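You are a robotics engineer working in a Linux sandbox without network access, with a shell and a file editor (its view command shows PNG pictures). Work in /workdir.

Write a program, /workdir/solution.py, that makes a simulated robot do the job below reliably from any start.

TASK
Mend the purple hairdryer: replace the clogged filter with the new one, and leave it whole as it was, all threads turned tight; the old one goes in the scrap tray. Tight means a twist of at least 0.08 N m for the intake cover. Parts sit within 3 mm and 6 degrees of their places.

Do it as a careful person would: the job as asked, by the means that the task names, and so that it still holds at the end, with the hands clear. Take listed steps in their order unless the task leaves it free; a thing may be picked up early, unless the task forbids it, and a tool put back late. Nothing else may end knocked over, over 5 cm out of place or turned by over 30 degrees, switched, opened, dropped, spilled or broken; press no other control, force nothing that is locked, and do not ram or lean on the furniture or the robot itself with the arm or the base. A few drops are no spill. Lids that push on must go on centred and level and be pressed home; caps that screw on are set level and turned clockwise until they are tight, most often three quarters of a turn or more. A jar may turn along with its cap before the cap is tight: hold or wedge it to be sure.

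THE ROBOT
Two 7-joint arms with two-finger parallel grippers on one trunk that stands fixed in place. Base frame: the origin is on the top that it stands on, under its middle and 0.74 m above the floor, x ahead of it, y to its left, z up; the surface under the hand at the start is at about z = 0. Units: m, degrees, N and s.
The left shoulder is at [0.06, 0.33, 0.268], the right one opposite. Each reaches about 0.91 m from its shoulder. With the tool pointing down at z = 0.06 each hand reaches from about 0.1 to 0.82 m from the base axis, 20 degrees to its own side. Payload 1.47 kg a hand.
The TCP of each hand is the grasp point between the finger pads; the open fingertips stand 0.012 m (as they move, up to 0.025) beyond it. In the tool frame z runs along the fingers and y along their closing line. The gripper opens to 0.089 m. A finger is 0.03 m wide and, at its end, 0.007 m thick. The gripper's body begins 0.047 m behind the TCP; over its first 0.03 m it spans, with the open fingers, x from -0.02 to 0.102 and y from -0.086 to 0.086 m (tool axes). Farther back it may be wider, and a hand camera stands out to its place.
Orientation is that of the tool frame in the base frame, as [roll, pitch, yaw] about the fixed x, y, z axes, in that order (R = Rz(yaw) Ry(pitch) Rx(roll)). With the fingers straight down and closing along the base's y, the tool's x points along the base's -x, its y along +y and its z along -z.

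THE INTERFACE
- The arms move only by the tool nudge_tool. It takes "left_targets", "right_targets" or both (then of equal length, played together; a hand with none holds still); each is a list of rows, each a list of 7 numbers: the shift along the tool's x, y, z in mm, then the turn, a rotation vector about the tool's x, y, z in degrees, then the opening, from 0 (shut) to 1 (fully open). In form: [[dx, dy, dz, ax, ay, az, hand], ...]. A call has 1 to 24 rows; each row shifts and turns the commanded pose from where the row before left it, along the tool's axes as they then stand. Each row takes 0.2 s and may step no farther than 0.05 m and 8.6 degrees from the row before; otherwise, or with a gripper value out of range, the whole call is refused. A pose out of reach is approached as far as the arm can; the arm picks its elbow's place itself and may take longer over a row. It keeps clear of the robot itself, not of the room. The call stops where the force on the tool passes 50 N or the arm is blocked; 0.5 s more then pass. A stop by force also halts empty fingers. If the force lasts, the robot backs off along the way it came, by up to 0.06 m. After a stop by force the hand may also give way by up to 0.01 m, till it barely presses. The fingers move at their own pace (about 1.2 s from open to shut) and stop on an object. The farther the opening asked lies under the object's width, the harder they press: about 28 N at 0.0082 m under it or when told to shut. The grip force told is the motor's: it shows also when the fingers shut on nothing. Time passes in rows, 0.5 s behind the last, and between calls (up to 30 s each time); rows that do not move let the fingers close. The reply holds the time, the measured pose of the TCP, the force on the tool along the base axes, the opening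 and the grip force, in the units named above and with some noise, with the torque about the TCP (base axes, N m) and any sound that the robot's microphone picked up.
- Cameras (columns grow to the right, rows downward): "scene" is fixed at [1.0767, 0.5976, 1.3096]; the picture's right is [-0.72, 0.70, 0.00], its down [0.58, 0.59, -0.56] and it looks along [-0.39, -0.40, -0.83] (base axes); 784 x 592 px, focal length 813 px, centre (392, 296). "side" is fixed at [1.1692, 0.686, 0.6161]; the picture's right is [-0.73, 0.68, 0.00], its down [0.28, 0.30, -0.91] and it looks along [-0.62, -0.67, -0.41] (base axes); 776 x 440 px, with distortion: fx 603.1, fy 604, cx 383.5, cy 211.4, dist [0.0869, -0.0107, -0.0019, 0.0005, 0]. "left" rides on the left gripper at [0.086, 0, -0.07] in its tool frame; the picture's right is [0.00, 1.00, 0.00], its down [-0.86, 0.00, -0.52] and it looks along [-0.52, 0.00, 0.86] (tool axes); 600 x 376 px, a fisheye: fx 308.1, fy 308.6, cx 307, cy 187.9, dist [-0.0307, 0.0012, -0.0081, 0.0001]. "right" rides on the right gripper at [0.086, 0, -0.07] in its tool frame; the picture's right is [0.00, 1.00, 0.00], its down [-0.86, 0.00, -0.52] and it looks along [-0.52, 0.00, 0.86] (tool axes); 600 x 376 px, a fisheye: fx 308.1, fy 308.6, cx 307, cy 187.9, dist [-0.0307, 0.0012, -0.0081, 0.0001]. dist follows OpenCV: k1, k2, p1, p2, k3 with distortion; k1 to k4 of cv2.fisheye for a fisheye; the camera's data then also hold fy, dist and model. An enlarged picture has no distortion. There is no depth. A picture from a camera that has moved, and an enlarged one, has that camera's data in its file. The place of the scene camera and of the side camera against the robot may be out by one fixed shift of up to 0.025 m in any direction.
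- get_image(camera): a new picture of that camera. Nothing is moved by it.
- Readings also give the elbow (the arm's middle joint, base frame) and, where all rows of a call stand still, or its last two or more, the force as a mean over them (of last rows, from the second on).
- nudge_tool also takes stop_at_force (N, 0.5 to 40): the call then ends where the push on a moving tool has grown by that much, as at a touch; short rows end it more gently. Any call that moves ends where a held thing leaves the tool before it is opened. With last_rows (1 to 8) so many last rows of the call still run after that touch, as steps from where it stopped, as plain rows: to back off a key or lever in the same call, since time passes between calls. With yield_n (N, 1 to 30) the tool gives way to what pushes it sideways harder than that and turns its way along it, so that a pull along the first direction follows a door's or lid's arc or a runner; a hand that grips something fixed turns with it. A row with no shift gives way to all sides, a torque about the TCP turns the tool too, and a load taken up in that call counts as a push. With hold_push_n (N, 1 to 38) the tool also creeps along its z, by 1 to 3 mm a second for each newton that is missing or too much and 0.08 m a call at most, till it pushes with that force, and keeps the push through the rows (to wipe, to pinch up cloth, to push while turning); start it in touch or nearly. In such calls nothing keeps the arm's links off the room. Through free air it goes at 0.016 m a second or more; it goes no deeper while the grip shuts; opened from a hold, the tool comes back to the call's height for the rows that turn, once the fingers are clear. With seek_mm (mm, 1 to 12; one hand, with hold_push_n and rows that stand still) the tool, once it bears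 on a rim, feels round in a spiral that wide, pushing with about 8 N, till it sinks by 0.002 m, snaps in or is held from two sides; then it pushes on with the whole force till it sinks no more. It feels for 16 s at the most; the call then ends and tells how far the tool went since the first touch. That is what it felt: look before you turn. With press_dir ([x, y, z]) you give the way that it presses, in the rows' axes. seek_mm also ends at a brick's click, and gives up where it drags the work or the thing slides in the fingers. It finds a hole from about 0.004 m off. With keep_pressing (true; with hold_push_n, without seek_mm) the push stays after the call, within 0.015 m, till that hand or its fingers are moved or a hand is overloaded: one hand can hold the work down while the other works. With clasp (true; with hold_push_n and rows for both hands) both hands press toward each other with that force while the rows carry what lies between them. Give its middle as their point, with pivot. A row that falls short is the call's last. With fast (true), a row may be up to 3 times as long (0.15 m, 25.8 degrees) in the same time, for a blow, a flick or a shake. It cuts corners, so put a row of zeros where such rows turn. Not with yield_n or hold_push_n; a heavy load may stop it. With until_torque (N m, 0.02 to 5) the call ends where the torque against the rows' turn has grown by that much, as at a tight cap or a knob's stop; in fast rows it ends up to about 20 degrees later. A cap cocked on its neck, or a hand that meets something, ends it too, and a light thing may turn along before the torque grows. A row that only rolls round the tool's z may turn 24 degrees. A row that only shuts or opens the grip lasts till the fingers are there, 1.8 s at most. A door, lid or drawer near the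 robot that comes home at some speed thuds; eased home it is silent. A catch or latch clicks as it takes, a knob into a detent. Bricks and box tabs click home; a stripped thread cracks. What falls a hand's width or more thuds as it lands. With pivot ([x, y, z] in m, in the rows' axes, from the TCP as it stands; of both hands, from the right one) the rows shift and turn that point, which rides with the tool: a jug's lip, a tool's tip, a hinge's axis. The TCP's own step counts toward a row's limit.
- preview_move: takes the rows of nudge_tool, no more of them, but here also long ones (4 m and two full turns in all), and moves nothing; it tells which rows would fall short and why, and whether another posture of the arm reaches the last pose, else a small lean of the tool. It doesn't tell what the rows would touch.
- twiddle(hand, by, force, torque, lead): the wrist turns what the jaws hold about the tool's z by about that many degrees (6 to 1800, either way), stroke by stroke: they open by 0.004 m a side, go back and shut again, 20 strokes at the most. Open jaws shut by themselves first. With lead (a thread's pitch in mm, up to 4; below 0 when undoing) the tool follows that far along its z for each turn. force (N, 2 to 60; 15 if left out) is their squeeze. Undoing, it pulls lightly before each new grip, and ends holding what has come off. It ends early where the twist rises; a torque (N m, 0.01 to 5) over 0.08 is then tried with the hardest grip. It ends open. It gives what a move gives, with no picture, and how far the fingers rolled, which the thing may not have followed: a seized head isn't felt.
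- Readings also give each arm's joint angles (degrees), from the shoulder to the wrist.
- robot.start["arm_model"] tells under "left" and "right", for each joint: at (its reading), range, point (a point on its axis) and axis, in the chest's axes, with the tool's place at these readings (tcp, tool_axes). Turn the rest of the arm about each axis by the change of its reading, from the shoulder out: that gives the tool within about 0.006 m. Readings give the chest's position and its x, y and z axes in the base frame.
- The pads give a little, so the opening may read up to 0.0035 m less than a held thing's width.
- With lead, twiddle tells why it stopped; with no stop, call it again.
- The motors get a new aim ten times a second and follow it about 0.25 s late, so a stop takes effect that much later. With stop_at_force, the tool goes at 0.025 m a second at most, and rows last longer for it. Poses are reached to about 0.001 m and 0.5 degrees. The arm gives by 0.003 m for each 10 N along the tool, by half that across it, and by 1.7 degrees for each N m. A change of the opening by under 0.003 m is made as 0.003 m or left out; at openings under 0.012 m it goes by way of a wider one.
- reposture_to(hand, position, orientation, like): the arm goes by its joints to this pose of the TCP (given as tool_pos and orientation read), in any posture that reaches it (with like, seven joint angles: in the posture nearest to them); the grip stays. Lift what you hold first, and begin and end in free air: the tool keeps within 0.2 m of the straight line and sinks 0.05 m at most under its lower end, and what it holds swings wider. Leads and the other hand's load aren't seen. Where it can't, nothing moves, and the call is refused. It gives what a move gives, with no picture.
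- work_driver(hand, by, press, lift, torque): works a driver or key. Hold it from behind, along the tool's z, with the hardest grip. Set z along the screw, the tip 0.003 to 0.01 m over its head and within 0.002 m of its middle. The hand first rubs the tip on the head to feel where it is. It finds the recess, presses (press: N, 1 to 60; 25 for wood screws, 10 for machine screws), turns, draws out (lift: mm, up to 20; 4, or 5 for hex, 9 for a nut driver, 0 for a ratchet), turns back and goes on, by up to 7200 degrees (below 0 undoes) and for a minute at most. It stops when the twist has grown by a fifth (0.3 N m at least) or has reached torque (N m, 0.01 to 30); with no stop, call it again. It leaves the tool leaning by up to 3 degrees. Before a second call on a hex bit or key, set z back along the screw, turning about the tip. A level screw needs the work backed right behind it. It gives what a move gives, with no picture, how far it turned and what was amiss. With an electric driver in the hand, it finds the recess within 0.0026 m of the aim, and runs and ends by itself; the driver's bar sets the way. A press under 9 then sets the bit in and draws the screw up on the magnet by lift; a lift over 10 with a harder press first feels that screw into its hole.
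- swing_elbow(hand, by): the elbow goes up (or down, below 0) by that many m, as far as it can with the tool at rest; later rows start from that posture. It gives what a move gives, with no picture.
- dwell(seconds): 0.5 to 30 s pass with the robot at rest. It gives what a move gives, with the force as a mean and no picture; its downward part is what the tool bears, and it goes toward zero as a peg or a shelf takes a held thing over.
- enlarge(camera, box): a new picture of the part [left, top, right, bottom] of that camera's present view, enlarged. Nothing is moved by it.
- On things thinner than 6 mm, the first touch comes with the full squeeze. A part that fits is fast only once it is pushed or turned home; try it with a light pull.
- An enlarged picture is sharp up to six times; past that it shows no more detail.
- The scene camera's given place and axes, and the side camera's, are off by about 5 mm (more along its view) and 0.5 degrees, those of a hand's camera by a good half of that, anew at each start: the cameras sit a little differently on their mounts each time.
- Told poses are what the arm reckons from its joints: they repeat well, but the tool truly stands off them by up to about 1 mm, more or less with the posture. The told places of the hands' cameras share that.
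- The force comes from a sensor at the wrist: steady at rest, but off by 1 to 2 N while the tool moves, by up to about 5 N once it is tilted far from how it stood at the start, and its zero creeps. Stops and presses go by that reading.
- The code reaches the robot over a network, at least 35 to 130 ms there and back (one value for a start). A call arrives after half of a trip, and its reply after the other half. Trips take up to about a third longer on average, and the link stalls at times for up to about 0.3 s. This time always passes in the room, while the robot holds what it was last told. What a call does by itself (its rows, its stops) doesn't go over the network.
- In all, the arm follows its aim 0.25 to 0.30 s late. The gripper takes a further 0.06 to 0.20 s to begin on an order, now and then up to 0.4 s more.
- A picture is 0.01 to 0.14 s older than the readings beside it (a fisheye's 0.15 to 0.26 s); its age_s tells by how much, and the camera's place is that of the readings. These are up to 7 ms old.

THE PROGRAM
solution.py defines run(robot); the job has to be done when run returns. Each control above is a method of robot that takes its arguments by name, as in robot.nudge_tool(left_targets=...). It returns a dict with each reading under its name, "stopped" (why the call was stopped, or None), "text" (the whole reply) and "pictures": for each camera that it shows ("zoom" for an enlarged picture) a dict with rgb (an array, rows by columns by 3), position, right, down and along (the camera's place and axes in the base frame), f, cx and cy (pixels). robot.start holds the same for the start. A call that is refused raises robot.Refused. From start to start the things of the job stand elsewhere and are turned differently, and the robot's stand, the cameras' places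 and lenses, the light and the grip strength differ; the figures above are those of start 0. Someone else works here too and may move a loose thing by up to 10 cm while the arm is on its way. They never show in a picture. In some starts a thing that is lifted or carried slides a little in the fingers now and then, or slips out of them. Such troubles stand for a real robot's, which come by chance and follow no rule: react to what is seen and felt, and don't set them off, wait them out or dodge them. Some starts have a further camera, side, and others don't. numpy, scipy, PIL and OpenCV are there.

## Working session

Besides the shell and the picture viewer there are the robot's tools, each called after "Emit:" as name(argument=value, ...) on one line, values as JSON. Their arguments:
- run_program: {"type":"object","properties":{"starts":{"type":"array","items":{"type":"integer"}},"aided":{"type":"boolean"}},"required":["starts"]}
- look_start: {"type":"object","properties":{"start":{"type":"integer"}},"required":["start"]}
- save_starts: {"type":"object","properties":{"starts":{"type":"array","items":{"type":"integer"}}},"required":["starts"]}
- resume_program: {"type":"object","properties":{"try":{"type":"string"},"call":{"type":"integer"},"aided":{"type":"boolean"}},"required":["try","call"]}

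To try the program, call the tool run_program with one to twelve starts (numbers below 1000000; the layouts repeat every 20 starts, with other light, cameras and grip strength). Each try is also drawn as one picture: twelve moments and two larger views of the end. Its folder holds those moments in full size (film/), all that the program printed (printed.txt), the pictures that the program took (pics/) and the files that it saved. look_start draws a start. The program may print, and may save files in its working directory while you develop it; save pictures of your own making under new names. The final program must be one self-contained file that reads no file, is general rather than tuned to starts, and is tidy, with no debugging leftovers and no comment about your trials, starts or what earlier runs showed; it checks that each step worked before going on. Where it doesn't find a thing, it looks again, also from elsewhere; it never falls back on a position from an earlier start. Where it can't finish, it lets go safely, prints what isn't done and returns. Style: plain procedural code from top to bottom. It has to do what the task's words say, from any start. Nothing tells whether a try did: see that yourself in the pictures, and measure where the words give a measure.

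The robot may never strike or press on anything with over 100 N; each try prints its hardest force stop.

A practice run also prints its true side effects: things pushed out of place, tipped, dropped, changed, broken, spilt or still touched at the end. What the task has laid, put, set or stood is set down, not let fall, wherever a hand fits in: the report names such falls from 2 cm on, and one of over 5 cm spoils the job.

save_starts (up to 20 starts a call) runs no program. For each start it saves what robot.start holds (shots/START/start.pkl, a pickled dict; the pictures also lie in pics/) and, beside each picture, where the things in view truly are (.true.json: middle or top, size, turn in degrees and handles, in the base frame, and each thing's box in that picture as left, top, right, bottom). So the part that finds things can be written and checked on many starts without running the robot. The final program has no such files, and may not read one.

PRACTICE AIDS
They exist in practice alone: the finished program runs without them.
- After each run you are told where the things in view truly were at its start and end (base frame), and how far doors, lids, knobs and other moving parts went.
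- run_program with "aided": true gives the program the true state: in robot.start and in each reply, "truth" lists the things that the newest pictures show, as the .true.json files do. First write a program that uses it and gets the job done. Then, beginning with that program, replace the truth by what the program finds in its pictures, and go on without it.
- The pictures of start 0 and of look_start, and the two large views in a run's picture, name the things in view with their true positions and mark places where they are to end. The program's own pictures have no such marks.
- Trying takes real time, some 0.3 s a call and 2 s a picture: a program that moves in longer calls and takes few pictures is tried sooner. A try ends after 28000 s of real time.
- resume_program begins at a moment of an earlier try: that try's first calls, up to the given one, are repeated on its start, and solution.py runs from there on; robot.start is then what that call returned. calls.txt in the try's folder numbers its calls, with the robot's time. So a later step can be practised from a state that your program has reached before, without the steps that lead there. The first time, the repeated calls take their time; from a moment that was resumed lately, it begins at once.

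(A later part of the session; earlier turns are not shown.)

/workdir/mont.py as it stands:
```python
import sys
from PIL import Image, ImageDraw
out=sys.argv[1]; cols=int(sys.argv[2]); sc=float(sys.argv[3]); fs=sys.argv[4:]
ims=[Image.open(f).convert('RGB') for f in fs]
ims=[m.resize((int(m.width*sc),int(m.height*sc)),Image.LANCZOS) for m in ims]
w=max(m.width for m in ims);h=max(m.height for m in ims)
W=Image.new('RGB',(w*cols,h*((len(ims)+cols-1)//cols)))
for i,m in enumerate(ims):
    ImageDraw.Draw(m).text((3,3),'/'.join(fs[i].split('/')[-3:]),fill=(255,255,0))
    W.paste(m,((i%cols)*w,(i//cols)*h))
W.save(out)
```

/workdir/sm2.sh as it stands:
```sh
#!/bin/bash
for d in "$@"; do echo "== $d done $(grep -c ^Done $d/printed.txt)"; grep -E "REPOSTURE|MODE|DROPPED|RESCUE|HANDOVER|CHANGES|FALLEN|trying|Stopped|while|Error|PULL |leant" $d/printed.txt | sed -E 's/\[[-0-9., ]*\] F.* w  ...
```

Emit:
run_program(starts=[131,132,133,134,135,136,137,138,139,140,141,142], aided=true)

```text
start 131: the program ran to its end; ended at 489 s after 309 calls; force stops 0; side effects: none; picture: runs/050_start131/film.png
truly, at the start (base frame, m): new filter middle [0.694, 0.079, 0.021], turned 180.0 degrees; intake cover middle [0.553, 0.064, 0.173], turned 180.0 degrees; scrap top [0.155, -0.004, 0.004], turned -164.0 degrees; purple hairdryer middle [0.492, 0.064, 0.093], turned 180.0 degrees; dryer holder middle [0.509, 0.064, 0.07], turned 180.0 degrees; dryer service board middle [0.584, -0.031, 0.004], turned 180.0 degrees
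truly, at the end (base frame, m): new filter middle [0.554, 0.064, 0.169], turned 173.0 degrees; lint screen middle [0.554, 0.064, 0.178], turned 75.0 degrees; intake cover middle [0.553, 0.065, 0.173], turned 155.0 degrees; clogged filter middle [0.155, -0.005, 0.017], turned 136.0 degrees; scrap top [0.155, -0.004, 0.004], turned -164.0 degrees

start 132: the program ran to its end; ended at 696 s after 438 calls; force stops 0; side effects: none; picture: runs/050_start132/film.png
truly, at the start (base frame, m): new filter middle [0.694, 0.079, 0.021], turned 180.0 degrees; intake cover middle [0.553, 0.064, 0.173], turned 180.0 degrees; scrap top [0.158, 0.167, 0.004], turned 161.0 degrees; purple hairdryer middle [0.492, 0.064, 0.093], turned 180.0 degrees; dryer holder middle [0.509, 0.064, 0.07], turned 180.0 degrees; scrap tray middle [0.158, 0.167, 0.012], turned 161.0 degrees; dryer service board middle [0.584, -0.031, 0.004], turned 180.0 degrees
truly, at the end (base frame, m): new filter middle [0.553, 0.065, 0.169], turned 174.0 degrees; lint screen middle [0.553, 0.064, 0.178], turned -53.0 degrees; intake cover middle [0.553, 0.065, 0.173], turned -66.0 degrees; clogged filter middle [0.157, 0.168, 0.017], turned 48.0 degrees; scrap top [0.158, 0.167, 0.004], turned 161.0 degrees
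truly, parts that move: pink mailer left inner wall turns from 90 (shut) to 0 (open) degrees: 0 at the start, 0 to 0 on the way, 0 at the end; pink mailer left outer wall turns from 90 (shut) to 0 (open) degrees: -0 at the start, -0 to -0 on the way, -0 at the end; pink mailer left front ear turns from 90 (shut) to 0 (open) degrees: -0 at the start, -0 to -0 on the way, -0 at the end; pink mailer front wall turns from 90 (shut) to 0 (open) degrees: 0 at the start, 0 to 0 on the way, 0 at the end; pink mailer right outer wall turns from 90 (shut) to 0 (open) degrees: 0 at the start, 0 to 0 on the way, 0 at the end; pink mailer right inner wall turns from 90 (shut) to 0 (open) degrees: 0 at the start, 0 to 0 on the way, 0 at the end; pink mailer right front ear turns from 90 (shut) to 0 (open) degrees: -0 at the start, -0 to -0 on the way, -0 at the end

start 133: the program ran to its end; ended at 650 s after 611 calls; force stops 0; side effects: none; picture: runs/050_start133/film.png
truly, at the start (base frame, m): new filter middle [0.476, -0.223, 0.021], turned 135.0 degrees; intake cover middle [0.366, -0.134, 0.173], turned 135.0 degrees; scrap top [0.087, 0.168, 0.004], turned 144.0 degrees; purple hairdryer middle [0.322, -0.09, 0.093], turned 135.0 degrees; dryer service board middle [0.321, -0.223, 0.004], turned 135.0 degrees; dryer holder middle [0.335, -0.103, 0.07], turned 135.0 degrees
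truly, at the end (base frame, m): new filter middle [0.366, -0.132, 0.169], turned 153.0 degrees; lint screen middle [0.366, -0.132, 0.178], turned 133.0 degrees; intake cover middle [0.366, -0.133, 0.173], turned 169.0 degrees; clogged filter middle [0.085, 0.174, 0.017], turned 156.0 degrees; scrap top [0.087, 0.169, 0.004], turned 144.0 degrees; dryer leaflet middle [0.29, -0.573, 0.133], turned 135.0 degrees

start 134: the program ran to its end; ended at 655 s after 437 calls; force stops 0; side effects: none; picture: runs/050_start134/film.png
truly, at the start (base frame, m): new filter middle [0.547, -0.223, 0.021], turned 135.0 degrees; intake cover middle [0.436, -0.133, 0.173], turned 135.0 degrees; scrap top [0.126, 0.108, 0.004], turned 123.0 degrees; purple hairdryer middle [0.393, -0.09, 0.093], turned 135.0 degrees; dryer holder middle [0.405, -0.102, 0.07], turned 135.0 degrees; dryer service board middle [0.391, -0.223, 0.004], turned 135.0 degrees
truly, at the end (base frame, m): new filter middle [0.437, -0.132, 0.169], turned 136.0 degrees; intake cover middle [0.437, -0.133, 0.173], turned -163.0 degrees; clogged filter middle [0.126, 0.108, 0.017], turned -171.0 degrees; scrap top [0.126, 0.108, 0.004], turned 123.0 degrees; dryer leaflet middle [0.361, -0.578, 0.133], turned 134.0 degrees

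start 135: the program ran to its end; ended at 517 s after 399 calls; force stops 0; side effects: none; picture: runs/050_start135/film.png
truly, at the start (base frame, m): new filter middle [0.547, -0.223, 0.021], turned 135.0 degrees; intake cover middle [0.436, -0.133, 0.173], turned 135.0 degrees; scrap top [0.135, 0.105, 0.004], turned 165.0 degrees; purple hairdryer middle [0.393, -0.09, 0.093], turned 135.0 degrees; dryer leaflet middle [0.36, -0.574, 0.133], turned 135.0 degrees; dryer service board middle [0.391, -0.223, 0.004], turned 135.0 degrees; dryer holder middle [0.405, -0.102, 0.07], turned 135.0 degrees
truly, at the end (base frame, m): new filter middle [0.218, -0.072, 0.021], turned -178.0 degrees; lint screen middle [0.473, -0.317, 0.014], turned 109.0 degrees; intake cover middle [0.36, -0.25, 0.024], turned -14.0 degrees; clogged filter middle [0.137, 0.106, 0.017], turned -173.0 degrees; scrap top [0.135, 0.105, 0.004], turned 165.0 degrees; dryer leaflet middle [0.36, -0.574, 0.133], turned 135.0 degrees

start 136: the program ran to its end; ended at 496 s after 312 calls; force stops 0; side effects: none; picture: runs/050_start136/film.png
truly, at the start (base frame, m): new filter middle [0.694, 0.079, 0.021], turned 180.0 degrees; intake cover middle [0.553, 0.064, 0.173], turned 180.0 degrees; scrap top [0.164, -0.006, 0.004], turned 157.0 degrees; purple hairdryer middle [0.492, 0.064, 0.093], turned 180.0 degrees; dryer holder middle [0.509, 0.064, 0.07], turned 180.0 degrees; scrap tray middle [0.164, -0.006, 0.012], turned 157.0 degrees; dryer service board middle [0.584, -0.031, 0.004], turned 180.0 degrees
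truly, at the end (base frame, m): new filter middle [0.553, 0.064, 0.169], turned 174.0 degrees; intake cover middle [0.553, 0.064, 0.173], turned -176.0 degrees; clogged filter middle [0.164, -0.006, 0.017], turned 136.0 degrees; scrap top [0.164, -0.006, 0.004], turned 157.0 degrees

start 137: the program ran to its end; ended at 629 s after 395 calls; force stops 0; side effects: none; picture: runs/050_start137/film.png
truly, at the start (base frame, m): new filter middle [0.694, 0.079, 0.021], turned 180.0 degrees; intake cover middle [0.553, 0.064, 0.173], turned 180.0 degrees; scrap top [0.16, 0.165, 0.004], turned -157.0 degrees; purple hairdryer middle [0.492, 0.064, 0.093], turned 180.0 degrees; dryer holder middle [0.509, 0.064, 0.07], turned 180.0 degrees
truly, at the end (base frame, m):

start 138: the program ran to its end; ended at 515 s after 328 calls; force stops 0; side effects: none; picture: runs/050_start138/film.png
truly, at the start (base frame, m): new filter middle [0.694, 0.079, 0.021], turned 180.0 degrees; intake cover middle [0.553, 0.064, 0.173], turned 180.0 degrees; scrap top [0.172, 0.156, 0.004], turned 174.0 degrees; purple hairdryer middle [0.491, 0.064, 0.093], turned 180.0 degrees; scrap tray middle [0.172, 0.156, 0.012], turned 174.0 degrees; dryer holder middle [0.509, 0.064, 0.07], turned -180.0 degrees
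truly, at the end (base frame, m): new filter middle [0.553, 0.064, 0.169], turned 174.0 degrees; lint screen middle [0.553, 0.064, 0.178], turned 180.0 degrees; intake cover middle [0.553, 0.064, 0.173], turned 156.0 degrees; clogged filter middle [0.172, 0.155, 0.017], turned -141.0 degrees; scrap top [0.172, 0.156, 0.004], turned 174.0 degrees

start 139: the program ran to its end; ended at 502 s after 325 calls; force stops 0; side effects: none; picture: runs/050_start139/film.png
truly, at the start (base frame, m): new filter middle [0.694, 0.079, 0.021], turned 180.0 degrees; intake cover middle [0.553, 0.064, 0.173], turned 180.0 degrees; scrap top [0.141, 0.121, 0.004], turned -159.0 degrees; purple hairdryer middle [0.492, 0.064, 0.093], turned 180.0 degrees; dryer holder middle [0.509, 0.064, 0.07], turned 180.0 degrees; scrap tray middle [0.141, 0.121, 0.012], turned -159.0 degrees
truly, at the end (base frame, m): new filter middle [0.553, 0.064, 0.169], turned 174.0 degrees; lint screen middle [0.554, 0.064, 0.178], turned 61.0 degrees; intake cover middle [0.553, 0.064, 0.173], turned 171.0 degrees; clogged filter middle [0.142, 0.12, 0.017], turned 140.0 degrees; scrap top [0.141, 0.121, 0.004], turned -159.0 degrees

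start 140: the program ran to its end; ended at 462 s after 299 calls; force stops 0; side effects: none; picture: runs/050_start140/film.png
truly, at the start (base frame, m): new filter middle [0.694, 0.079, 0.021], turned 180.0 degrees; intake cover middle [0.553, 0.064, 0.173], turned 180.0 degrees; scrap top [0.149, 0.096, 0.004], turned 154.0 degrees; purple hairdryer middle [0.492, 0.064, 0.093], turned 180.0 degrees; dryer holder middle [0.509, 0.064, 0.07], turned 180.0 degrees; dryer service board middle [0.584, -0.031, 0.004], turned 180.0 degrees; scrap tray middle [0.149, 0.096, 0.012], turned 154.0 degrees
truly, at the end (base frame, m): new filter middle [0.554, 0.063, 0.169], turned 174.0 degrees; intake cover middle [0.553, 0.064, 0.173], turned 171.0 degrees; clogged filter middle [0.148, 0.096, 0.017], turned 139.0 degrees; scrap top [0.149, 0.096, 0.004], turned 154.0 degrees

start 141: the program ran to its end; ended at 505 s after 302 calls; force stops 0; side effects: none; picture: runs/050_start141/film.png
truly, at the start (base frame, m): new filter middle [0.694, 0.079, 0.021], turned 180.0 degrees; intake cover middle [0.553, 0.064, 0.173], turned 180.0 degrees; scrap top [0.179, 0.1, 0.004], turned 171.0 degrees; purple hairdryer middle [0.491, 0.064, 0.093], turned 180.0 degrees; dryer holder middle [0.509, 0.064, 0.07], turned -180.0 degrees; dryer service board middle [0.584, -0.031, 0.004], turned -180.0 degrees; scrap tray middle [0.179, 0.1, 0.012], turned 171.0 degrees
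truly, at the end (base frame, m): new filter middle [0.553, 0.064, 0.169], turned 174.0 degrees; lint screen middle [0.552, 0.064, 0.178], turned -175.0 degrees; intake cover middle [0.553, 0.064, 0.173], turned -20.0 degrees; clogged filter middle [0.181, 0.099, 0.017], turned 146.0 degrees; scrap top [0.179, 0.1, 0.004], turned 171.0 degrees

start 142: the program ran to its end; ended at 545 s after 418 calls; force stops 0; side effects: none; picture: runs/050_start142/film.png
truly, at the start (base frame, m): new filter middle [0.476, -0.223, 0.021], turned 135.0 degrees; intake cover middle [0.366, -0.133, 0.173], turned 135.0 degrees; scrap top [0.076, 0.161, 0.004], turned 139.0 degrees; purple hairdryer middle [0.322, -0.09, 0.093], turned 135.0 degrees; dryer holder middle [0.335, -0.102, 0.07], turned 135.0 degrees; dryer service board middle [0.321, -0.223, 0.004], turned 135.0 degrees; dryer leaflet middle [0.29, -0.572, 0.133], turned 135.0 degrees
truly, at the end (base frame, m): new filter middle [0.367, -0.133, 0.169], turned 154.0 degrees; lint screen middle [0.366, -0.132, 0.178], turned 134.0 degrees; intake cover middle [0.366, -0.133, 0.173], turned -158.0 degrees; clogged filter middle [0.074, 0.163, 0.017], turned -5.0 degrees; scrap top [0.076, 0.161, 0.004], turned 139.0 degrees; dryer leaflet middle [0.29, -0.572, 0.133], turned 135.0 degrees
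```

```bash
cd /workdir && W=150 H=16 ./sm2.sh runs/050_start*
```

```text
== runs/050_start131 done 7
== runs/050_start132 done 7
 1     REPOSTURE 76 right ([3, 4, 81, 96, -4, 83, 3], 0.5602) -> ([-11, -10, -8, 99, -1, 90, 1], 0.566) None
 1   trying again: the right hand was stopped: stopped in row 5 (right hand): the held thing left the tool; the commanded pose is now the measured one
 1     PULL APART 165
== runs/050_start133 done 7
 4   trying again: the right hand fell short of its aim
 1   trying again: the clogged filter is no longer where it was
 1     CHANGES 340 [[488, -84], [476, -24], [408, -312], [92, -188], [-12, -240], [104, -400], [-60, 436], [268, -376]]
 1     CHANGES 443 [[96, 164], [476, -20], [408, -312], [92, -188], [-8, -228], [104, -400], [316, -276], [384, -244]]
== runs/050_start134 done 7
 2   trying again: the fan hub is not seen in the dryer
 1   trying again: the new filter keeps catching above its seat
 1   trying again: the fan hub is not seen in the dryer
== runs/050_start135 done 4
 7   trying again: the fan hub is not seen in the dryer
 1   trying again: the new filter keeps catching above its seat
 8   trying again: the fan hub is not seen in the dryer
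 1 Stopped, because too many attempts have failed.
== runs/050_start136 done 7
== runs/050_start137 done 7
 1     REPOSTURE 19 left ([-115, -33, 120, 67, 28, 95, -16], 0.5) -> ([-9, -10, -10, 99, -1, 90, 1], 0.566) None
 1     PULL APART 133
== runs/050_start138 done 7
== runs/050_start139 done 7
== runs/050_start140 done 7
== runs/050_start141 done 7
== runs/050_start142 done 7
 1     REPOSTURE 251 right ([-17, -14, 96, 94, 14, 85, 109], 0.5511) -> ([-10, -10, -9, 99, -2, 90, 1], 0.5658) None
```

```bash
cd /workdir && grep -v '^$' runs/050_start135/printed.txt | grep -v preview | sed -n '/Done: lay/,$p' | cut -c1-170 | head -64; grep ' cal ' runs/050_start13[45]/printed.txt
```

```text
Done: lay the clogged filter in the scrap tray
    173 262s new filter [ 546.4 -223.2   35.5] tilt 0.1 n 228 q 0.53 T [547, -223, 21] tilt 0 err [-0.6 -0.2  1.5] 0.6s
    fallen? 173 new filter None ([0.547, -0.223, 0.021], 0)
    177 274s new filter [ 546.6 -223.    33.7] tilt 0.1 n 267 q 0.62 T [547, -223, 21] tilt 0 err [-0.4 -0.  -0.3] 0.5s
    181 279s new filter [ 546.8 -223.1   33.5] tilt 0.2 n 266 q 0.58 T [547, -223, 21] tilt 0 err [-0.2 -0.1 -0.5] 0.5s
    settled 7 [ 0.2 -0.3 -0.4]
    grasped 189 right 0.0389 [-0.2, 0.2, 0.0]
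    193 292s fan hub [ 448.1 -136.2  122.4] tilt 72.6 n 70 q 0.66 T [392, -90, 93] tilt 0 0.4s
  trying again: the fan hub is not seen in the dryer
    196 294s fan hub [ 448.6 -133.5  130.2] tilt 74.9 n 58 q 0.60 T [392, -90, 93] tilt 0 0.5s
  trying again: the fan hub is not seen in the dryer
    199 296s fan hub [ 449.  -131.8  135.3] tilt 75.5 n 56 q 0.56 T [392, -90, 93] tilt 0 0.4s
  trying again: the fan hub is not seen in the dryer
    202 297s fan hub [ 448.2 -135.2  125.4] tilt 74.4 n 72 q 0.72 T [392, -90, 93] tilt 0 0.5s
  trying again: the fan hub is not seen in the dryer
    206 301s new filter [215.8 -69.5 262.8] tilt 0.5 n 255 q 0.42 T [216, -69, 250] tilt 0 err [-0.2 -0.5 -1.2] 0.6s
    209 304s new filter [215.5 -70.6  56.4] tilt 0.3 n 261 q 0.52 T [216, -70, 44] tilt 0 err [-0.5 -0.6 -0.6] 0.6s
    settled 8 [-1.1  0.3 -0.8]
    # 218 nudge_tool right [0.2171, -0.0696, 0.0395] F [0.0, 0.0, 0.6] T [-0.03, 0.0, 0.0] w 0.0389 ['TOUCH']
    lowered new filter [215.8 -70.2  30. ] 3.4
    223 321s new filter [216.7 -70.   35.3] tilt 0.1 n 224 q 0.53 T [217, -70, 21] tilt 0 err [-0.3 -0.   1.3] 0.6s
    fallen? 223 new filter None ([0.217, -0.07, 0.021], 0)
    226 325s new filter [216.5 -69.5  34.1] tilt 0.0 n 261 q 0.61 T [217, -70, 21] tilt 0 err [-0.5  0.5  0.1] 0.4s
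    230 330s new filter [216.6 -69.6  33.3] tilt 0.2 n 248 q 0.52 T [217, -70, 21] tilt 0 err [-0.4  0.4 -0.7] 0.5s
    settled 5 [ 0.1 -0.   0.4]
    grasped 236 right 0.0389 [-0.2, 0.4, 0.3]
    240 342s fan hub [ 449.1 -135.4  127.5] tilt 76.0 n 62 q 0.62 T [392, -90, 93] tilt 0 0.5s
  trying again: the fan hub is not seen in the dryer
    243 344s fan hub [ 449.  -133.4  132.1] tilt 75.8 n 61 q 0.61 T [392, -90, 93] tilt 0 0.5s
  trying again: the fan hub is not seen in the dryer
    246 346s fan hub [ 448.8 -132.3  135.1] tilt 70.9 n 67 q 0.51 T [392, -90, 93] tilt 0 0.5s
  trying again: the fan hub is not seen in the dryer
    249 348s fan hub [ 449.  -124.6  154. ] tilt 74.5 n 78 q 0.78 T [392, -90, 93] tilt 0 0.5s
    250 348s new filter [ 436.3 -134.4  293.7] tilt 0.4 n 262 q 0.46 T [436, -134, 281] tilt 0 err [ 0.3 -0.4 -0.3] 0.6s
    253 351s new filter [ 448.8 -124.3  197.4] tilt 0.3 n 267 q 0.49 T [449, -124, 185] tilt 0 err [-0.2 -0.3 -0.6] 0.7s
    settled 0 [-0.4 -0.2  0.3]
    # 254 nudge_tool right [0.4501, -0.1236, 0.1984] F [0.0, 0.5, 0.9] T [-0.02, -0.03, 0.01] w 0.0389 ['TOUCH']
    lowered new filter [ 449.1 -124.   181.7] 12.0
    256 355s new filter [ 449.2 -124.3  197.6] tilt 0.6 n 268 q 0.50 T [449, -124, 185] tilt 0 err [ 0.2 -0.3 -0.4] 0.6s
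    259 357s new filter [ 450.2 -124.5  197.5] tilt 0.5 n 265 q 0.49 T [450, -124, 185] tilt 0 err [ 0.2 -0.5 -0.5] 0.6s
    settled 0 [-0.4  0.1  0.2]
    # 260 nudge_tool right [0.4514, -0.1237, 0.1982] F [0.1, 0.3, 0.6] T [-0.07, 0.0, 0.0] w 0.0389 ['TOUCH']
    lowered new filter [ 450.3 -124.   181.7] 11.9
    262 362s new filter [ 450.2 -123.9  197.5] tilt 0.5 n 270 q 0.51 T [450, -124, 185] tilt 0 err [ 0.2  0.1 -0.5] 0.6s
    265 364s new filter [ 448.2 -124.   197.8] tilt 0.4 n 265 q 0.50 T [448, -124, 185] tilt 0 err [ 0.2 -0.  -0.2] 0.6s
    settled 0 [ 0.1  0.2 -0.1]
    # 266 nudge_tool right [0.4494, -0.1232, 0.1984] F [0.4, 0.0, 0.9] T [-0.04, 0.0, 0.0] w 0.0389 ['TOUCH']
    lowered new filter [ 447.9 -124.   181.7] 12.5
    268 368s new filter [ 448.3 -124.6  196.9] tilt 0.7 n 267 q 0.49 T [449, -124, 184] tilt 0 err [-0.7 -0.6 -1.1] 0.6s
    271 370s new filter [ 449.5 -122.6  197.6] tilt 1.0 n 266 q 0.50 T [450, -122, 185] tilt 1 err [-0.5 -0.6 -1.4] 0.6s
    settled 1 [ 0.4 -0.2 -0. ]
    # 273 nudge_tool right [0.4508, -0.1219, 0.1982] F [0.0, 0.0, 0.9] T [-0.04, -0.02, 0.0] w 0.0389 ['TOUCH']
    lowered new filter [ 449.7 -123.   181.7] 11.6
    275 376s new filter [ 449.1 -123.3  197.5] tilt 0.5 n 273 q 0.53 T [449, -123, 185] tilt 0 err [ 0.1 -0.3 -0.5] 0.6s
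    278 377s new filter [ 448.9 -124.7  197.6] tilt 1.1 n 266 q 0.51 T [449, -125, 185] tilt 1 err [-0.1  0.3 -1.4] 0.6s
    settled 0 [0.5 0.3 0.1]
    # 279 nudge_tool right [0.4504, -0.1241, 0.1982] F [0.0, 0.5, 0.9] T [-0.03, -0.05, 0.0] w 0.0389 ['TOUCH']
    lowered new filter [ 448.5 -125.1  181.7] 11.9
    281 382s new filter [ 448.7 -124.6  197.4] tilt 0.7 n 266 q 0.52 T [449, -124, 185] tilt 1 err [-0.3 -0.6 -0.6] 0.6s
    284 384s new filter [ 449.1 -123.   197.5] tilt 0.8 n 266 q 0.51 T [449, -123, 185] tilt 1 err [ 0.1  0.  -0.5] 0.6s
    settled 8 [-0.9 -0.7 -0.3]
    # 293 nudge_tool right [0.4489, -0.1224, 0.1982] F [-0.2, 0.3, 0.9] T [-0.02, -0.01, -0.01] w 0.0389 ['TOUCH']
    lowered new filter [ 448.5 -123.   181.7] 11.9
    295 395s new filter [ 448.3 -123.   197.9] tilt 0.5 n 268 q 0.51 T [448, -123, 185] tilt 0 err [ 0.3  0.  -0.1] 0.7s
runs/050_start134/printed.txt:    cal left [ 436.  -133.   188.1] [ 0.9 -1.   0.7] [-0.   0.1  0.1] handle 135.0
runs/050_start134/printed.txt:    cal right [ 435.4 -132.6  188.3] [ 0.7  0.8 -0.3] [ 0.  -0.1 -0.1] handle 135.0
runs/050_start135/printed.txt:    cal left [ 435.9 -133.6  188.3] [1.2 0.1 1.8] [-0.2  0.1  0.4] handle 135.0
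runs/050_start135/printed.txt:    cal right [ 435.8 -134.2  188.2] [ 0.3 -0.4  3.3] [0.1 0.1 0. ] handle 135.0
```

```bash
cd /workdir && python3 refit.py hub runs/050_start135 runs/050_start134 | head -24
```

```text
050 218 fan hub sunk d=0.22 [ 448.1 -136.2  122.4] tilt 72.6 n 70 q 0.66  0.4s
050 221 fan hub sunk d=0.23 [ 448.6 -133.5  130.2] tilt 74.9 n 58 q 0.60  0.5s
050 225 fan hub sunk d=0.22 [ 449.  -131.8  135.3] tilt 75.5 n 56 q 0.56  0.4s
050 228 fan hub sunk d=0.23 [ 448.2 -135.2  125.4] tilt 74.4 n 72 q 0.72  0.4s
050 268 fan hub sunk d=0.22 [ 449.1 -135.4  127.5] tilt 76.0 n 62 q 0.62  0.5s
050 271 fan hub sunk d=0.23 [ 449.  -133.4  132.1] tilt 75.8 n 61 q 0.61  0.5s
050 274 fan hub sunk d=0.23 [ 448.8 -132.3  135.1] tilt 70.9 n 67 q 0.51  0.5s
050 277 fan hub sunk d=0.23 [ 449.  -124.6  154. ] tilt 74.5 n 78 q 0.78  0.5s
050 364 fan hub sunk d=0.23 None  0.4s
050 367 fan hub sunk d=0.22 None  0.4s
050 370 fan hub sunk d=0.22 None  0.4s
050 373 fan hub sunk d=0.23 None  0.3s
050 412 fan hub sunk d=0.23 None  0.4s
050 415 fan hub sunk d=0.23 None  0.4s
050 418 fan hub sunk d=0.22 None  0.4s
050 421 fan hub sunk d=0.23 None  0.4s
050 221 fan hub sunk d=0.23 [ 426.7 -103.5  186. ] tilt 21.5 n 53 q 0.27  0.5s
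050 224 fan hub sunk d=0.23 [ 422.3 -108.4  172.7] tilt 17.1 n 52 q 0.27  0.5s
050 227 fan hub sunk d=0.23 [ 421.3 -109.5  167.3] tilt 23.1 n 56 q 0.31  0.5s
050 295 fan hub sunk d=0.23 None  0.4s
050 325 fan hub sunk d=0.23 [ 435.8 -133.6  152.1] tilt 1.0 n 90 q 0.99  0.2s
```

```bash
cd /workdir && python3 mont.py m.png 3 0.6 runs/050_start135/pics/{218,277,364}_zoom.png runs/050_start134/pics/{221,227,325}_zoom.png && echo ok
```

```text
ok
```

View /workdir/m.png

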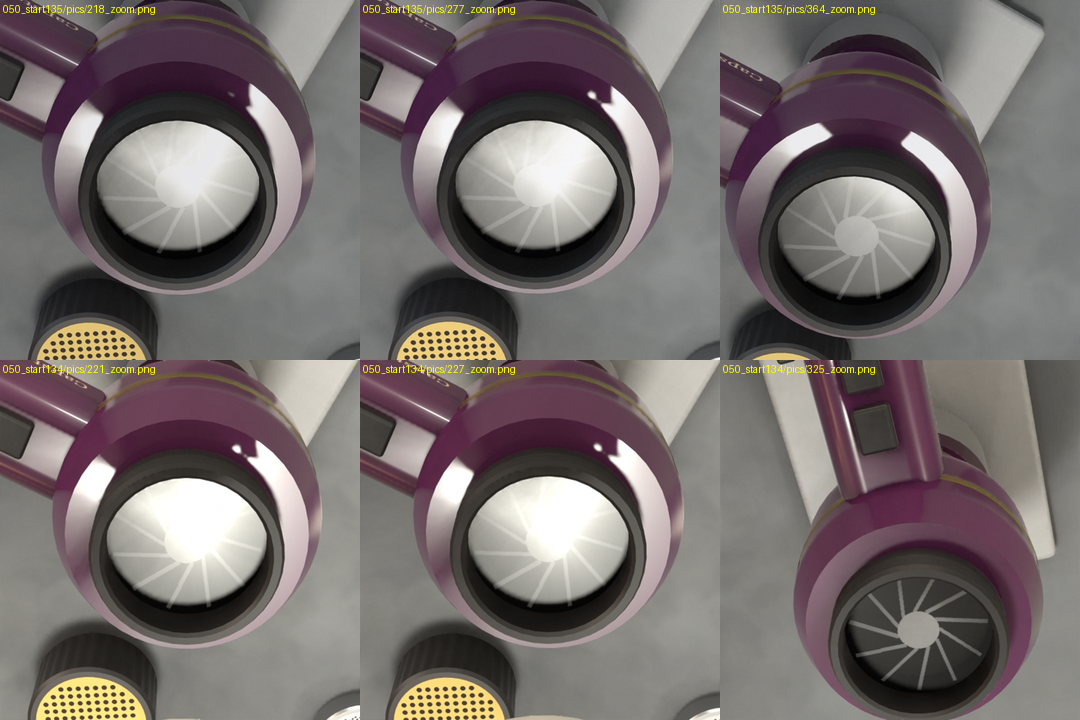

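```bash
cd /workdir && grep -v '^$' runs/050_start133/printed.txt | sed -n '/Done: lift off/,/Done: lay/p' | awk '/preview/{p++; next} {if(p) print "   (previews short: " p ")"; p=0; print}' | cut -c1-260 | head -70
```

```text
Done: lift off the lint screen
    139 230s clogged filter [ 365.6 -131.3  183.2] tilt 0.3 n 215 q 0.92 T [366, -133, 169] tilt 0 err [-0.4  1.7  1.2] 0.2s
    142 232s clogged filter [ 365.7 -131.1  182.4] tilt 0.2 n 216 q 0.91 T [366, -133, 169] tilt 0 err [-0.3  1.9  0.4] 0.1s
    146 237s clogged filter [ 366.  -131.2  181.6] tilt 0.5 n 213 q 0.91 T [366, -133, 169] tilt 0 err [ 0.   1.8 -0.4] 0.2s
    settled 1 [ 0.2 -0.   0.1]
    grasped 148 right 0.0385 [0.3, -0.2, 0.1]
   (previews short: 7)
    164 249s clogged filter [119.4 143.1 258. ] tilt 0.6 n 272 q 0.80 T [120, 142, 246] tilt 0 err [-0.6  1.1 -1. ] 0.2s
   (previews short: 20)
    # 186 nudge_tool right [0.0845, 0.1658, 0.2678] F [-0.2, -0.6, -0.5] T [0.1, -0.02, 0.01] w 0.0385 [103, -2, -16, 115, 0, 59, -75] []
  trying again: the right hand fell short of its aim
   (previews short: 7)
    200 257s clogged filter [119.3 142.5 258.6] tilt 0.6 n 278 q 0.82 T [120, 141, 246] tilt 1 err [-0.7  1.5 -1.4] 0.2s
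   (previews short: 19)
    # 221 nudge_tool right [0.085, 0.166, 0.2677] F [0.0, -0.7, -0.6] T [0.13, 0.01, 0.01] w 0.0385 [102, -2, -14, 115, -1, 59, -74] []
  trying again: the right hand fell short of its aim
   (previews short: 7)
    235 264s clogged filter [118.8 142.6 258.2] tilt 0.4 n 280 q 0.82 T [119, 141, 246] tilt 0 err [-0.2  1.6 -0.8] 0.2s
   (previews short: 19)
    # 256 nudge_tool right [0.0855, 0.1668, 0.2633] F [0.0, -0.3, -0.5] T [0.06, 0.01, 0.01] w 0.0385 [101, -2, -13, 115, -1, 59, -74] []
  trying again: the right hand fell short of its aim
   (previews short: 7)
    270 272s clogged filter [119.9 142.9 258. ] tilt 0.5 n 280 q 0.83 T [120, 142, 246] tilt 0 err [-0.1  0.9 -1. ] 0.2s
   (previews short: 19)
    # 291 nudge_tool right [0.0846, 0.1655, 0.2631] F [0.1, -0.4, -0.7] T [0.08, 0.02, 0.01] w 0.0385 [99, -2, -12, 116, 0, 58, -74] []
  trying again: the right hand fell short of its aim
    295 281s clogged filter [547.3 -47.4 258.9] tilt 0.3 n 281 q 0.85 T [547, -49, 246] tilt 0 err [ 0.3  1.6 -0.1] 0.2s
    298 284s clogged filter [546.  -49.   56.1] tilt 0.5 n 279 q 0.85 T [546, -51, 44] tilt 0 err [-0.   2.  -0.9] 0.2s
    settled 0 [-0.4 -0.  -0.1]
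    # 300 nudge_tool right [0.5458, -0.0485, 0.0372] F [-0.3, -0.1, 0.4] T [0.04, -0.03, 0.01] w 0.0385 ['TOUCH']
    lowered clogged filter [545.9 -48.6  30. ] -4.4
    305 296s clogged filter [545.3 -49.   27. ] tilt 0.1 n 282 q 0.90 T [545, -50, 13] tilt 0 err [0.3 1.  1. ] 0.2s
   (previews short: 7)
    322 315s clogged filter [545.4 -48.8  25.7] tilt 0.1 n 277 q 0.86 T [545, -50, 13] tilt 0 err [ 0.4  1.2 -0.3] 0.2s
    326 320s clogged filter None T [486, -67, 13] tilt 0 0.5s
  trying again: the clogged filter is no longer where it was
    331 326s clogged filter None T [483, -68, 13] tilt 0 0.6s
    fallen? 331 clogged filter None ([0.483, -0.068, 0.013], 0)
    334 331s clogged filter None T [483, -68, 13] tilt 0 0.7s
    fallen? 334 clogged filter None ([0.483, -0.068, 0.013], 0)
    parked right [72, 25, -53, 88, 20, 78, -13] [41, -17, -50, 99, -13, 92, 12]
    CHANGES 340 [[488.0, -84.0], [476.0, -24.0], [408.0, -312.0], [92.0, -188.0], [-12.0, -240.0], [104.0, -400.0], [-60.0, 436.0], [268.0, -376.0]]
    343 341s clogged filter [483.7 -66.8  27.3] tilt 0.4 n 286 q 0.89 T [483, -68, 13] tilt 0 err [0.7 1.2 1.3] 0.2s
   (previews short: 7)
    360 360s clogged filter [484.1 -66.6  26. ] tilt 0.2 n 280 q 0.88 T [483, -68, 13] tilt 0 err [1.1 1.4 0. ] 0.2s
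    364 365s clogged filter [484.1 -66.8  25.7] tilt 0.3 n 278 q 0.87 T [483, -68, 13] tilt 0 err [ 1.1  1.2 -0.3] 0.2s
    settled 1 [-0.3  0.1 -0.2]
    grasped 366 right 0.0393 [-0.2, -0.1, 0.0]
   (previews short: 7)
    381 376s clogged filter [118.3 142.8 259. ] tilt 0.7 n 277 q 0.82 T [118, 141, 247] tilt 0 err [ 0.3  1.8 -1. ] 0.2s
   (previews short: 39)
    423 384s clogged filter [ 86.2 167.2  59.7] tilt 15.9 n 283 q 0.87 T [86, 169, 47] tilt 16 err [ 0.2 -1.8 -7.3] 0.2s
    settled 4 [ 0.4 -0.2  0.2]
    # 428 nudge_tool right [0.0855, 0.1654, 0.0452] F [-0.2, -0.4, -0.3] T [0.11, -0.03, 0.0] w 0.0387 ['TOUCH']
    lowered clogged filter [ 86. 168.  30.] 3.9
   (previews short: 7)
    parked right [78, -15, 9, 130, 3, 49, 13] [36, -15, -47, 99, -11, 92, 10]
    CHANGES 443 [[96.0, 164.0], [476.0, -20.0], [408.0, -312.0], [92.0, -188.0], [-8.0, -228.0], [104.0, -400.0], [316.0, -276.0], [384.0, -244.0]]
    446 409s clogged filter None T [85, 174, 17] tilt 0 0.7s
    fallen? 446 clogged filter None ([0.085, 0.174, 0.017], 0)
    449 414s clogged filter None T [85, 174, 17] tilt 0 0.8s
    fallen? 449 clogged filter None ([0.085, 0.174, 0.017], 0)
    452 418s clogged filter None T [85, 174, 17] tilt 0 0.7s
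    fallen? 452 clogged filter None ([0.085, 0.174, 0.017], 0)
    455 423s clogged filter None T [85, 174, 17] tilt 0 0.7s
    fallen? 455 clogged filter None ([0.085, 0.174, 0.017], 0)
    458 427s clogged filter None T [85, 174, 17] tilt 0 0.7s
    fallen? 458 clogged filter None ([0.085, 0.174, 0.017], 0)
    461 431s clogged filter None T [85, 174, 17] tilt 0 0.8s
    fallen? 461 clogged filter None ([0.085, 0.174, 0.017], 0)
```

```bash
cd /workdir && grep -v '^$' runs/050_start133/printed.txt | sed -n '/grasped 148/,/fell short of its aim/p' | grep preview | sed -E 's/.*short: //; s/[0-9]+, //g' | cut -c1-140 | uniq -c | head -20; echo; grep -v '^$' runs/050_start133/printed.txt | sed -n '/lowered clogged filter \[ 86/,/Done: lay/p' | sed -E 's/.*short: //' | cut -c1-150 | awk 'NR<9 || /clogged filter \[|Done/'; for r in runs/050_start142 runs/049_start129; do grep -v '^$' $r/printed.txt | sed -n '/Done: lift off/,/Done: lay/p' | awk '/preview/{p++; next} {if(p) print "   (previews short: " p ")"; p=0; print}' | cut -c1-150 | tail -12; done; ls runs/050_start133/film | head -20
```

```text
      1 row 2 (row 2: the arm would meet the other arm; short by 0.011 m and 1.0 degrees; no clear posture reaches the last pose 
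      1 row 2 (row 2: the arm would meet the other arm; short by 0.054 m and 3.0 degrees; no clear posture reaches the last pose 
      1 row 3 (row 3: the arm would meet the other arm; short by 0.033 m and 8.0 degrees; no clear posture reaches the last pose 
      1 row 2 (row 2: the arm would meet the other arm; short by 0.034 m and 3.0 degrees; no clear posture reaches the last pose 
      1 row 2 (row 2: the arm would meet the other arm; short by 0.032 m and 6.0 degrees; no clear posture reaches the last pose 
      1 row 3 (row 3: the arm would meet the other arm; short by 0.007 m and 2.0 degrees; no clear posture reaches the last pose 
      1 row 3 (row 3: the arm would meet the other arm; short by 0.011 m and 5.0 degrees; no clear posture reaches the last pose 
      1 row 8 (row 4: the arm would meet the other arm; short by 0.01 m and 1.0 degrees; another posture of the arm r
      1 row 8 (row 4: the arm would meet the other arm; short by 0.007 m and 2.0 degrees; another posture of the arm 
      1 row 8 (row 4: the arm would meet the other arm; short by 0.014 m and 6.0 degrees; another posture of the arm 
      1 row 8 (row 4: the arm would meet the other arm; short by 0.023 m and 14.0 degrees; another posture of the arm
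      1 row 8 (row 4: the arm would meet the other arm; short by 0.019 m and 16.0 degrees; another posture of the arm
      1 row 8 (row 4: the arm would meet the other arm; short by 0.029 m and 27.0 degrees; another posture of the arm
      1 row 8 (row 4: the arm would meet the other arm; short by 0.022 m and 27.0 degrees; another posture of the arm
      1 row 8 (row 4: the arm would meet the other arm; short by 0.032 m and 42.0 degrees; no clear posture reaches t
      1 row 8 (row 4: the arm would meet the other arm; short by 0.034 m and 56.0 degrees; no clear posture reaches t
      1 row 8 (row 4: the arm would meet the other arm; short by 0.035 m and 71.0 degrees; no clear posture reaches t
      1 row 9 (row 4: the arm would meet the other arm; short by 0.015 m and 35.0 degrees; no clear posture reache
      1 row 9 (row 4: the arm would meet the other arm; short by 0.015 m and 43.0 degrees; no clear posture reache
      1 row 9 (row 4: the arm would meet the other arm; short by 0.016 m and 50.0 degrees; another posture of the 

    lowered clogged filter [ 86. 168.  30.] 3.9
row 2 (row 2: the arm would meet the other arm; short by 0.009 m and 3.0 degrees; no clear posture reaches the last pose 
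row 2 (row 2: the arm would meet the other arm; short by 0.028 m and 23.0 degrees; no clear posture reaches the last pose
row 2 (row 2: the arm would meet the other arm; short by 0.022 m and 25.0 degrees; no clear posture reaches the last pose
row 2, 3 (row 2: the arm would meet the other arm; short by 0.013 m and 23.0 degrees; no clear posture reaches the last p
row 2, 3 (row 2: the arm would meet the other arm; short by 0.006 m and 14.0 degrees; another posture of the arm reaches 
row 2, 3 (row 2: the arm would meet the other arm; short by 0.015 m and 43.0 degrees; no clear posture reaches the last p
row 2, 3 (row 2: the arm would meet the other arm; short by 0.016 m and 56.0 degrees; no clear posture reaches the last p
    473 446s clogged filter [ 85.5 174.7  30.3] tilt 0.2 n 265 q 0.87 T [85, 174, 17] tilt 0 err [0.5 0.7 0.3] 0.2s
Done: lay the clogged filter in the scrap tray
    238 300s clogged filter [ 75.9 160.3  60.8] tilt 8.2 n 286 q 0.88 T [75, 164, 48] tilt 8 err [ 0.9 -3.7 -3.2] 0.2s
    settled 3 [-0.  -0.2  0.3]
    # 242 nudge_tool right [0.0746, 0.1594, 0.0438] F [-0.7, 0.1, 0.4] T [-0.01, -0.07, 0.0] w 0.0387 ['TOUCH']
    lowered clogged filter [ 76. 160.  30.] 1.9
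   (previews short: 1)
    248 315s clogged filter [ 74.8 161.8  31. ] tilt 0.4 n 278 q 0.85 T [74, 163, 17] tilt 0 err [ 0.8 -1.2  1. ] 0.2s
    REPOSTURE 251 right ([-17, -14, 96, 94, 14, 85, 109], 0.5511) -> ([-10, -10, -9, 99, -2, 90, 1], 0.5658) None
    parked right [-16, -14, 98, 106, 14, 72, 109] [-10, -10, -9, 99, -2, 90, 1]
   (previews short: 14)
    parked left [35, 20, 2, 65, -1, 96, 0] [11, -11, -27, 99, -5, 90, 4]
   (previews short: 3)
Done: lay the clogged filter in the scrap tray
    430 646s clogged filter [403.7  20.4  26.5] tilt 0.1 n 281 q 0.86 T [402, 21, 13] tilt 0 err [ 1.7 -0.6  0.5] 0.2s
    434 651s clogged filter [403.7  20.5  25.8] tilt 0.2 n 270 q 0.84 T [402, 21, 13] tilt 0 err [ 1.7 -0.5 -0.2] 0.2s
    settled 3 [ 0.2 -0.3  0.5]
    grasped 438 right 0.0392 [-0.3, 0.0, -0.2]
    443 662s clogged filter None T [63, 137, 246] tilt 0 0.5s
   (previews short: 20)
    466 667s clogged filter [ 64.8 135.9  60. ] tilt 8.0 n 284 q 0.87 T [64, 138, 47] tilt 8 err [ 0.8 -2.1 -4. ] 0.2s
    settled 1 [ 0.3 -0.3 -0.1]
    # 468 nudge_tool right [0.0639, 0.1388, 0.0431] F [0.0, 0.1, -0.1] T [0.02, -0.01, 0.01] w 0.0389 ['TOUCH']
    lowered clogged filter [ 64. 138.  30.] 2.3
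    473 679s clogged filter [ 64. 141.  31.] tilt 0.0 n 274 q 0.88 T [63, 141, 17] tilt 0 err [1. 0. 1.] 0.2s
Done: lay the clogged filter in the scrap tray
00_0s.png
01_16s.png
02_59s.png
03_83s.png
04_106s.png
05_213s.png
06_255s.png
07_336s.png
08_372s.png
09_441s.png
10_583s.png
11_650s.png
```

```bash
cd /workdir && python3 mont.py m.png 2 0.8 runs/050_start133/film/06_255s.png runs/050_start133/film/09_441s.png && echo ok
```

```text
ok
```

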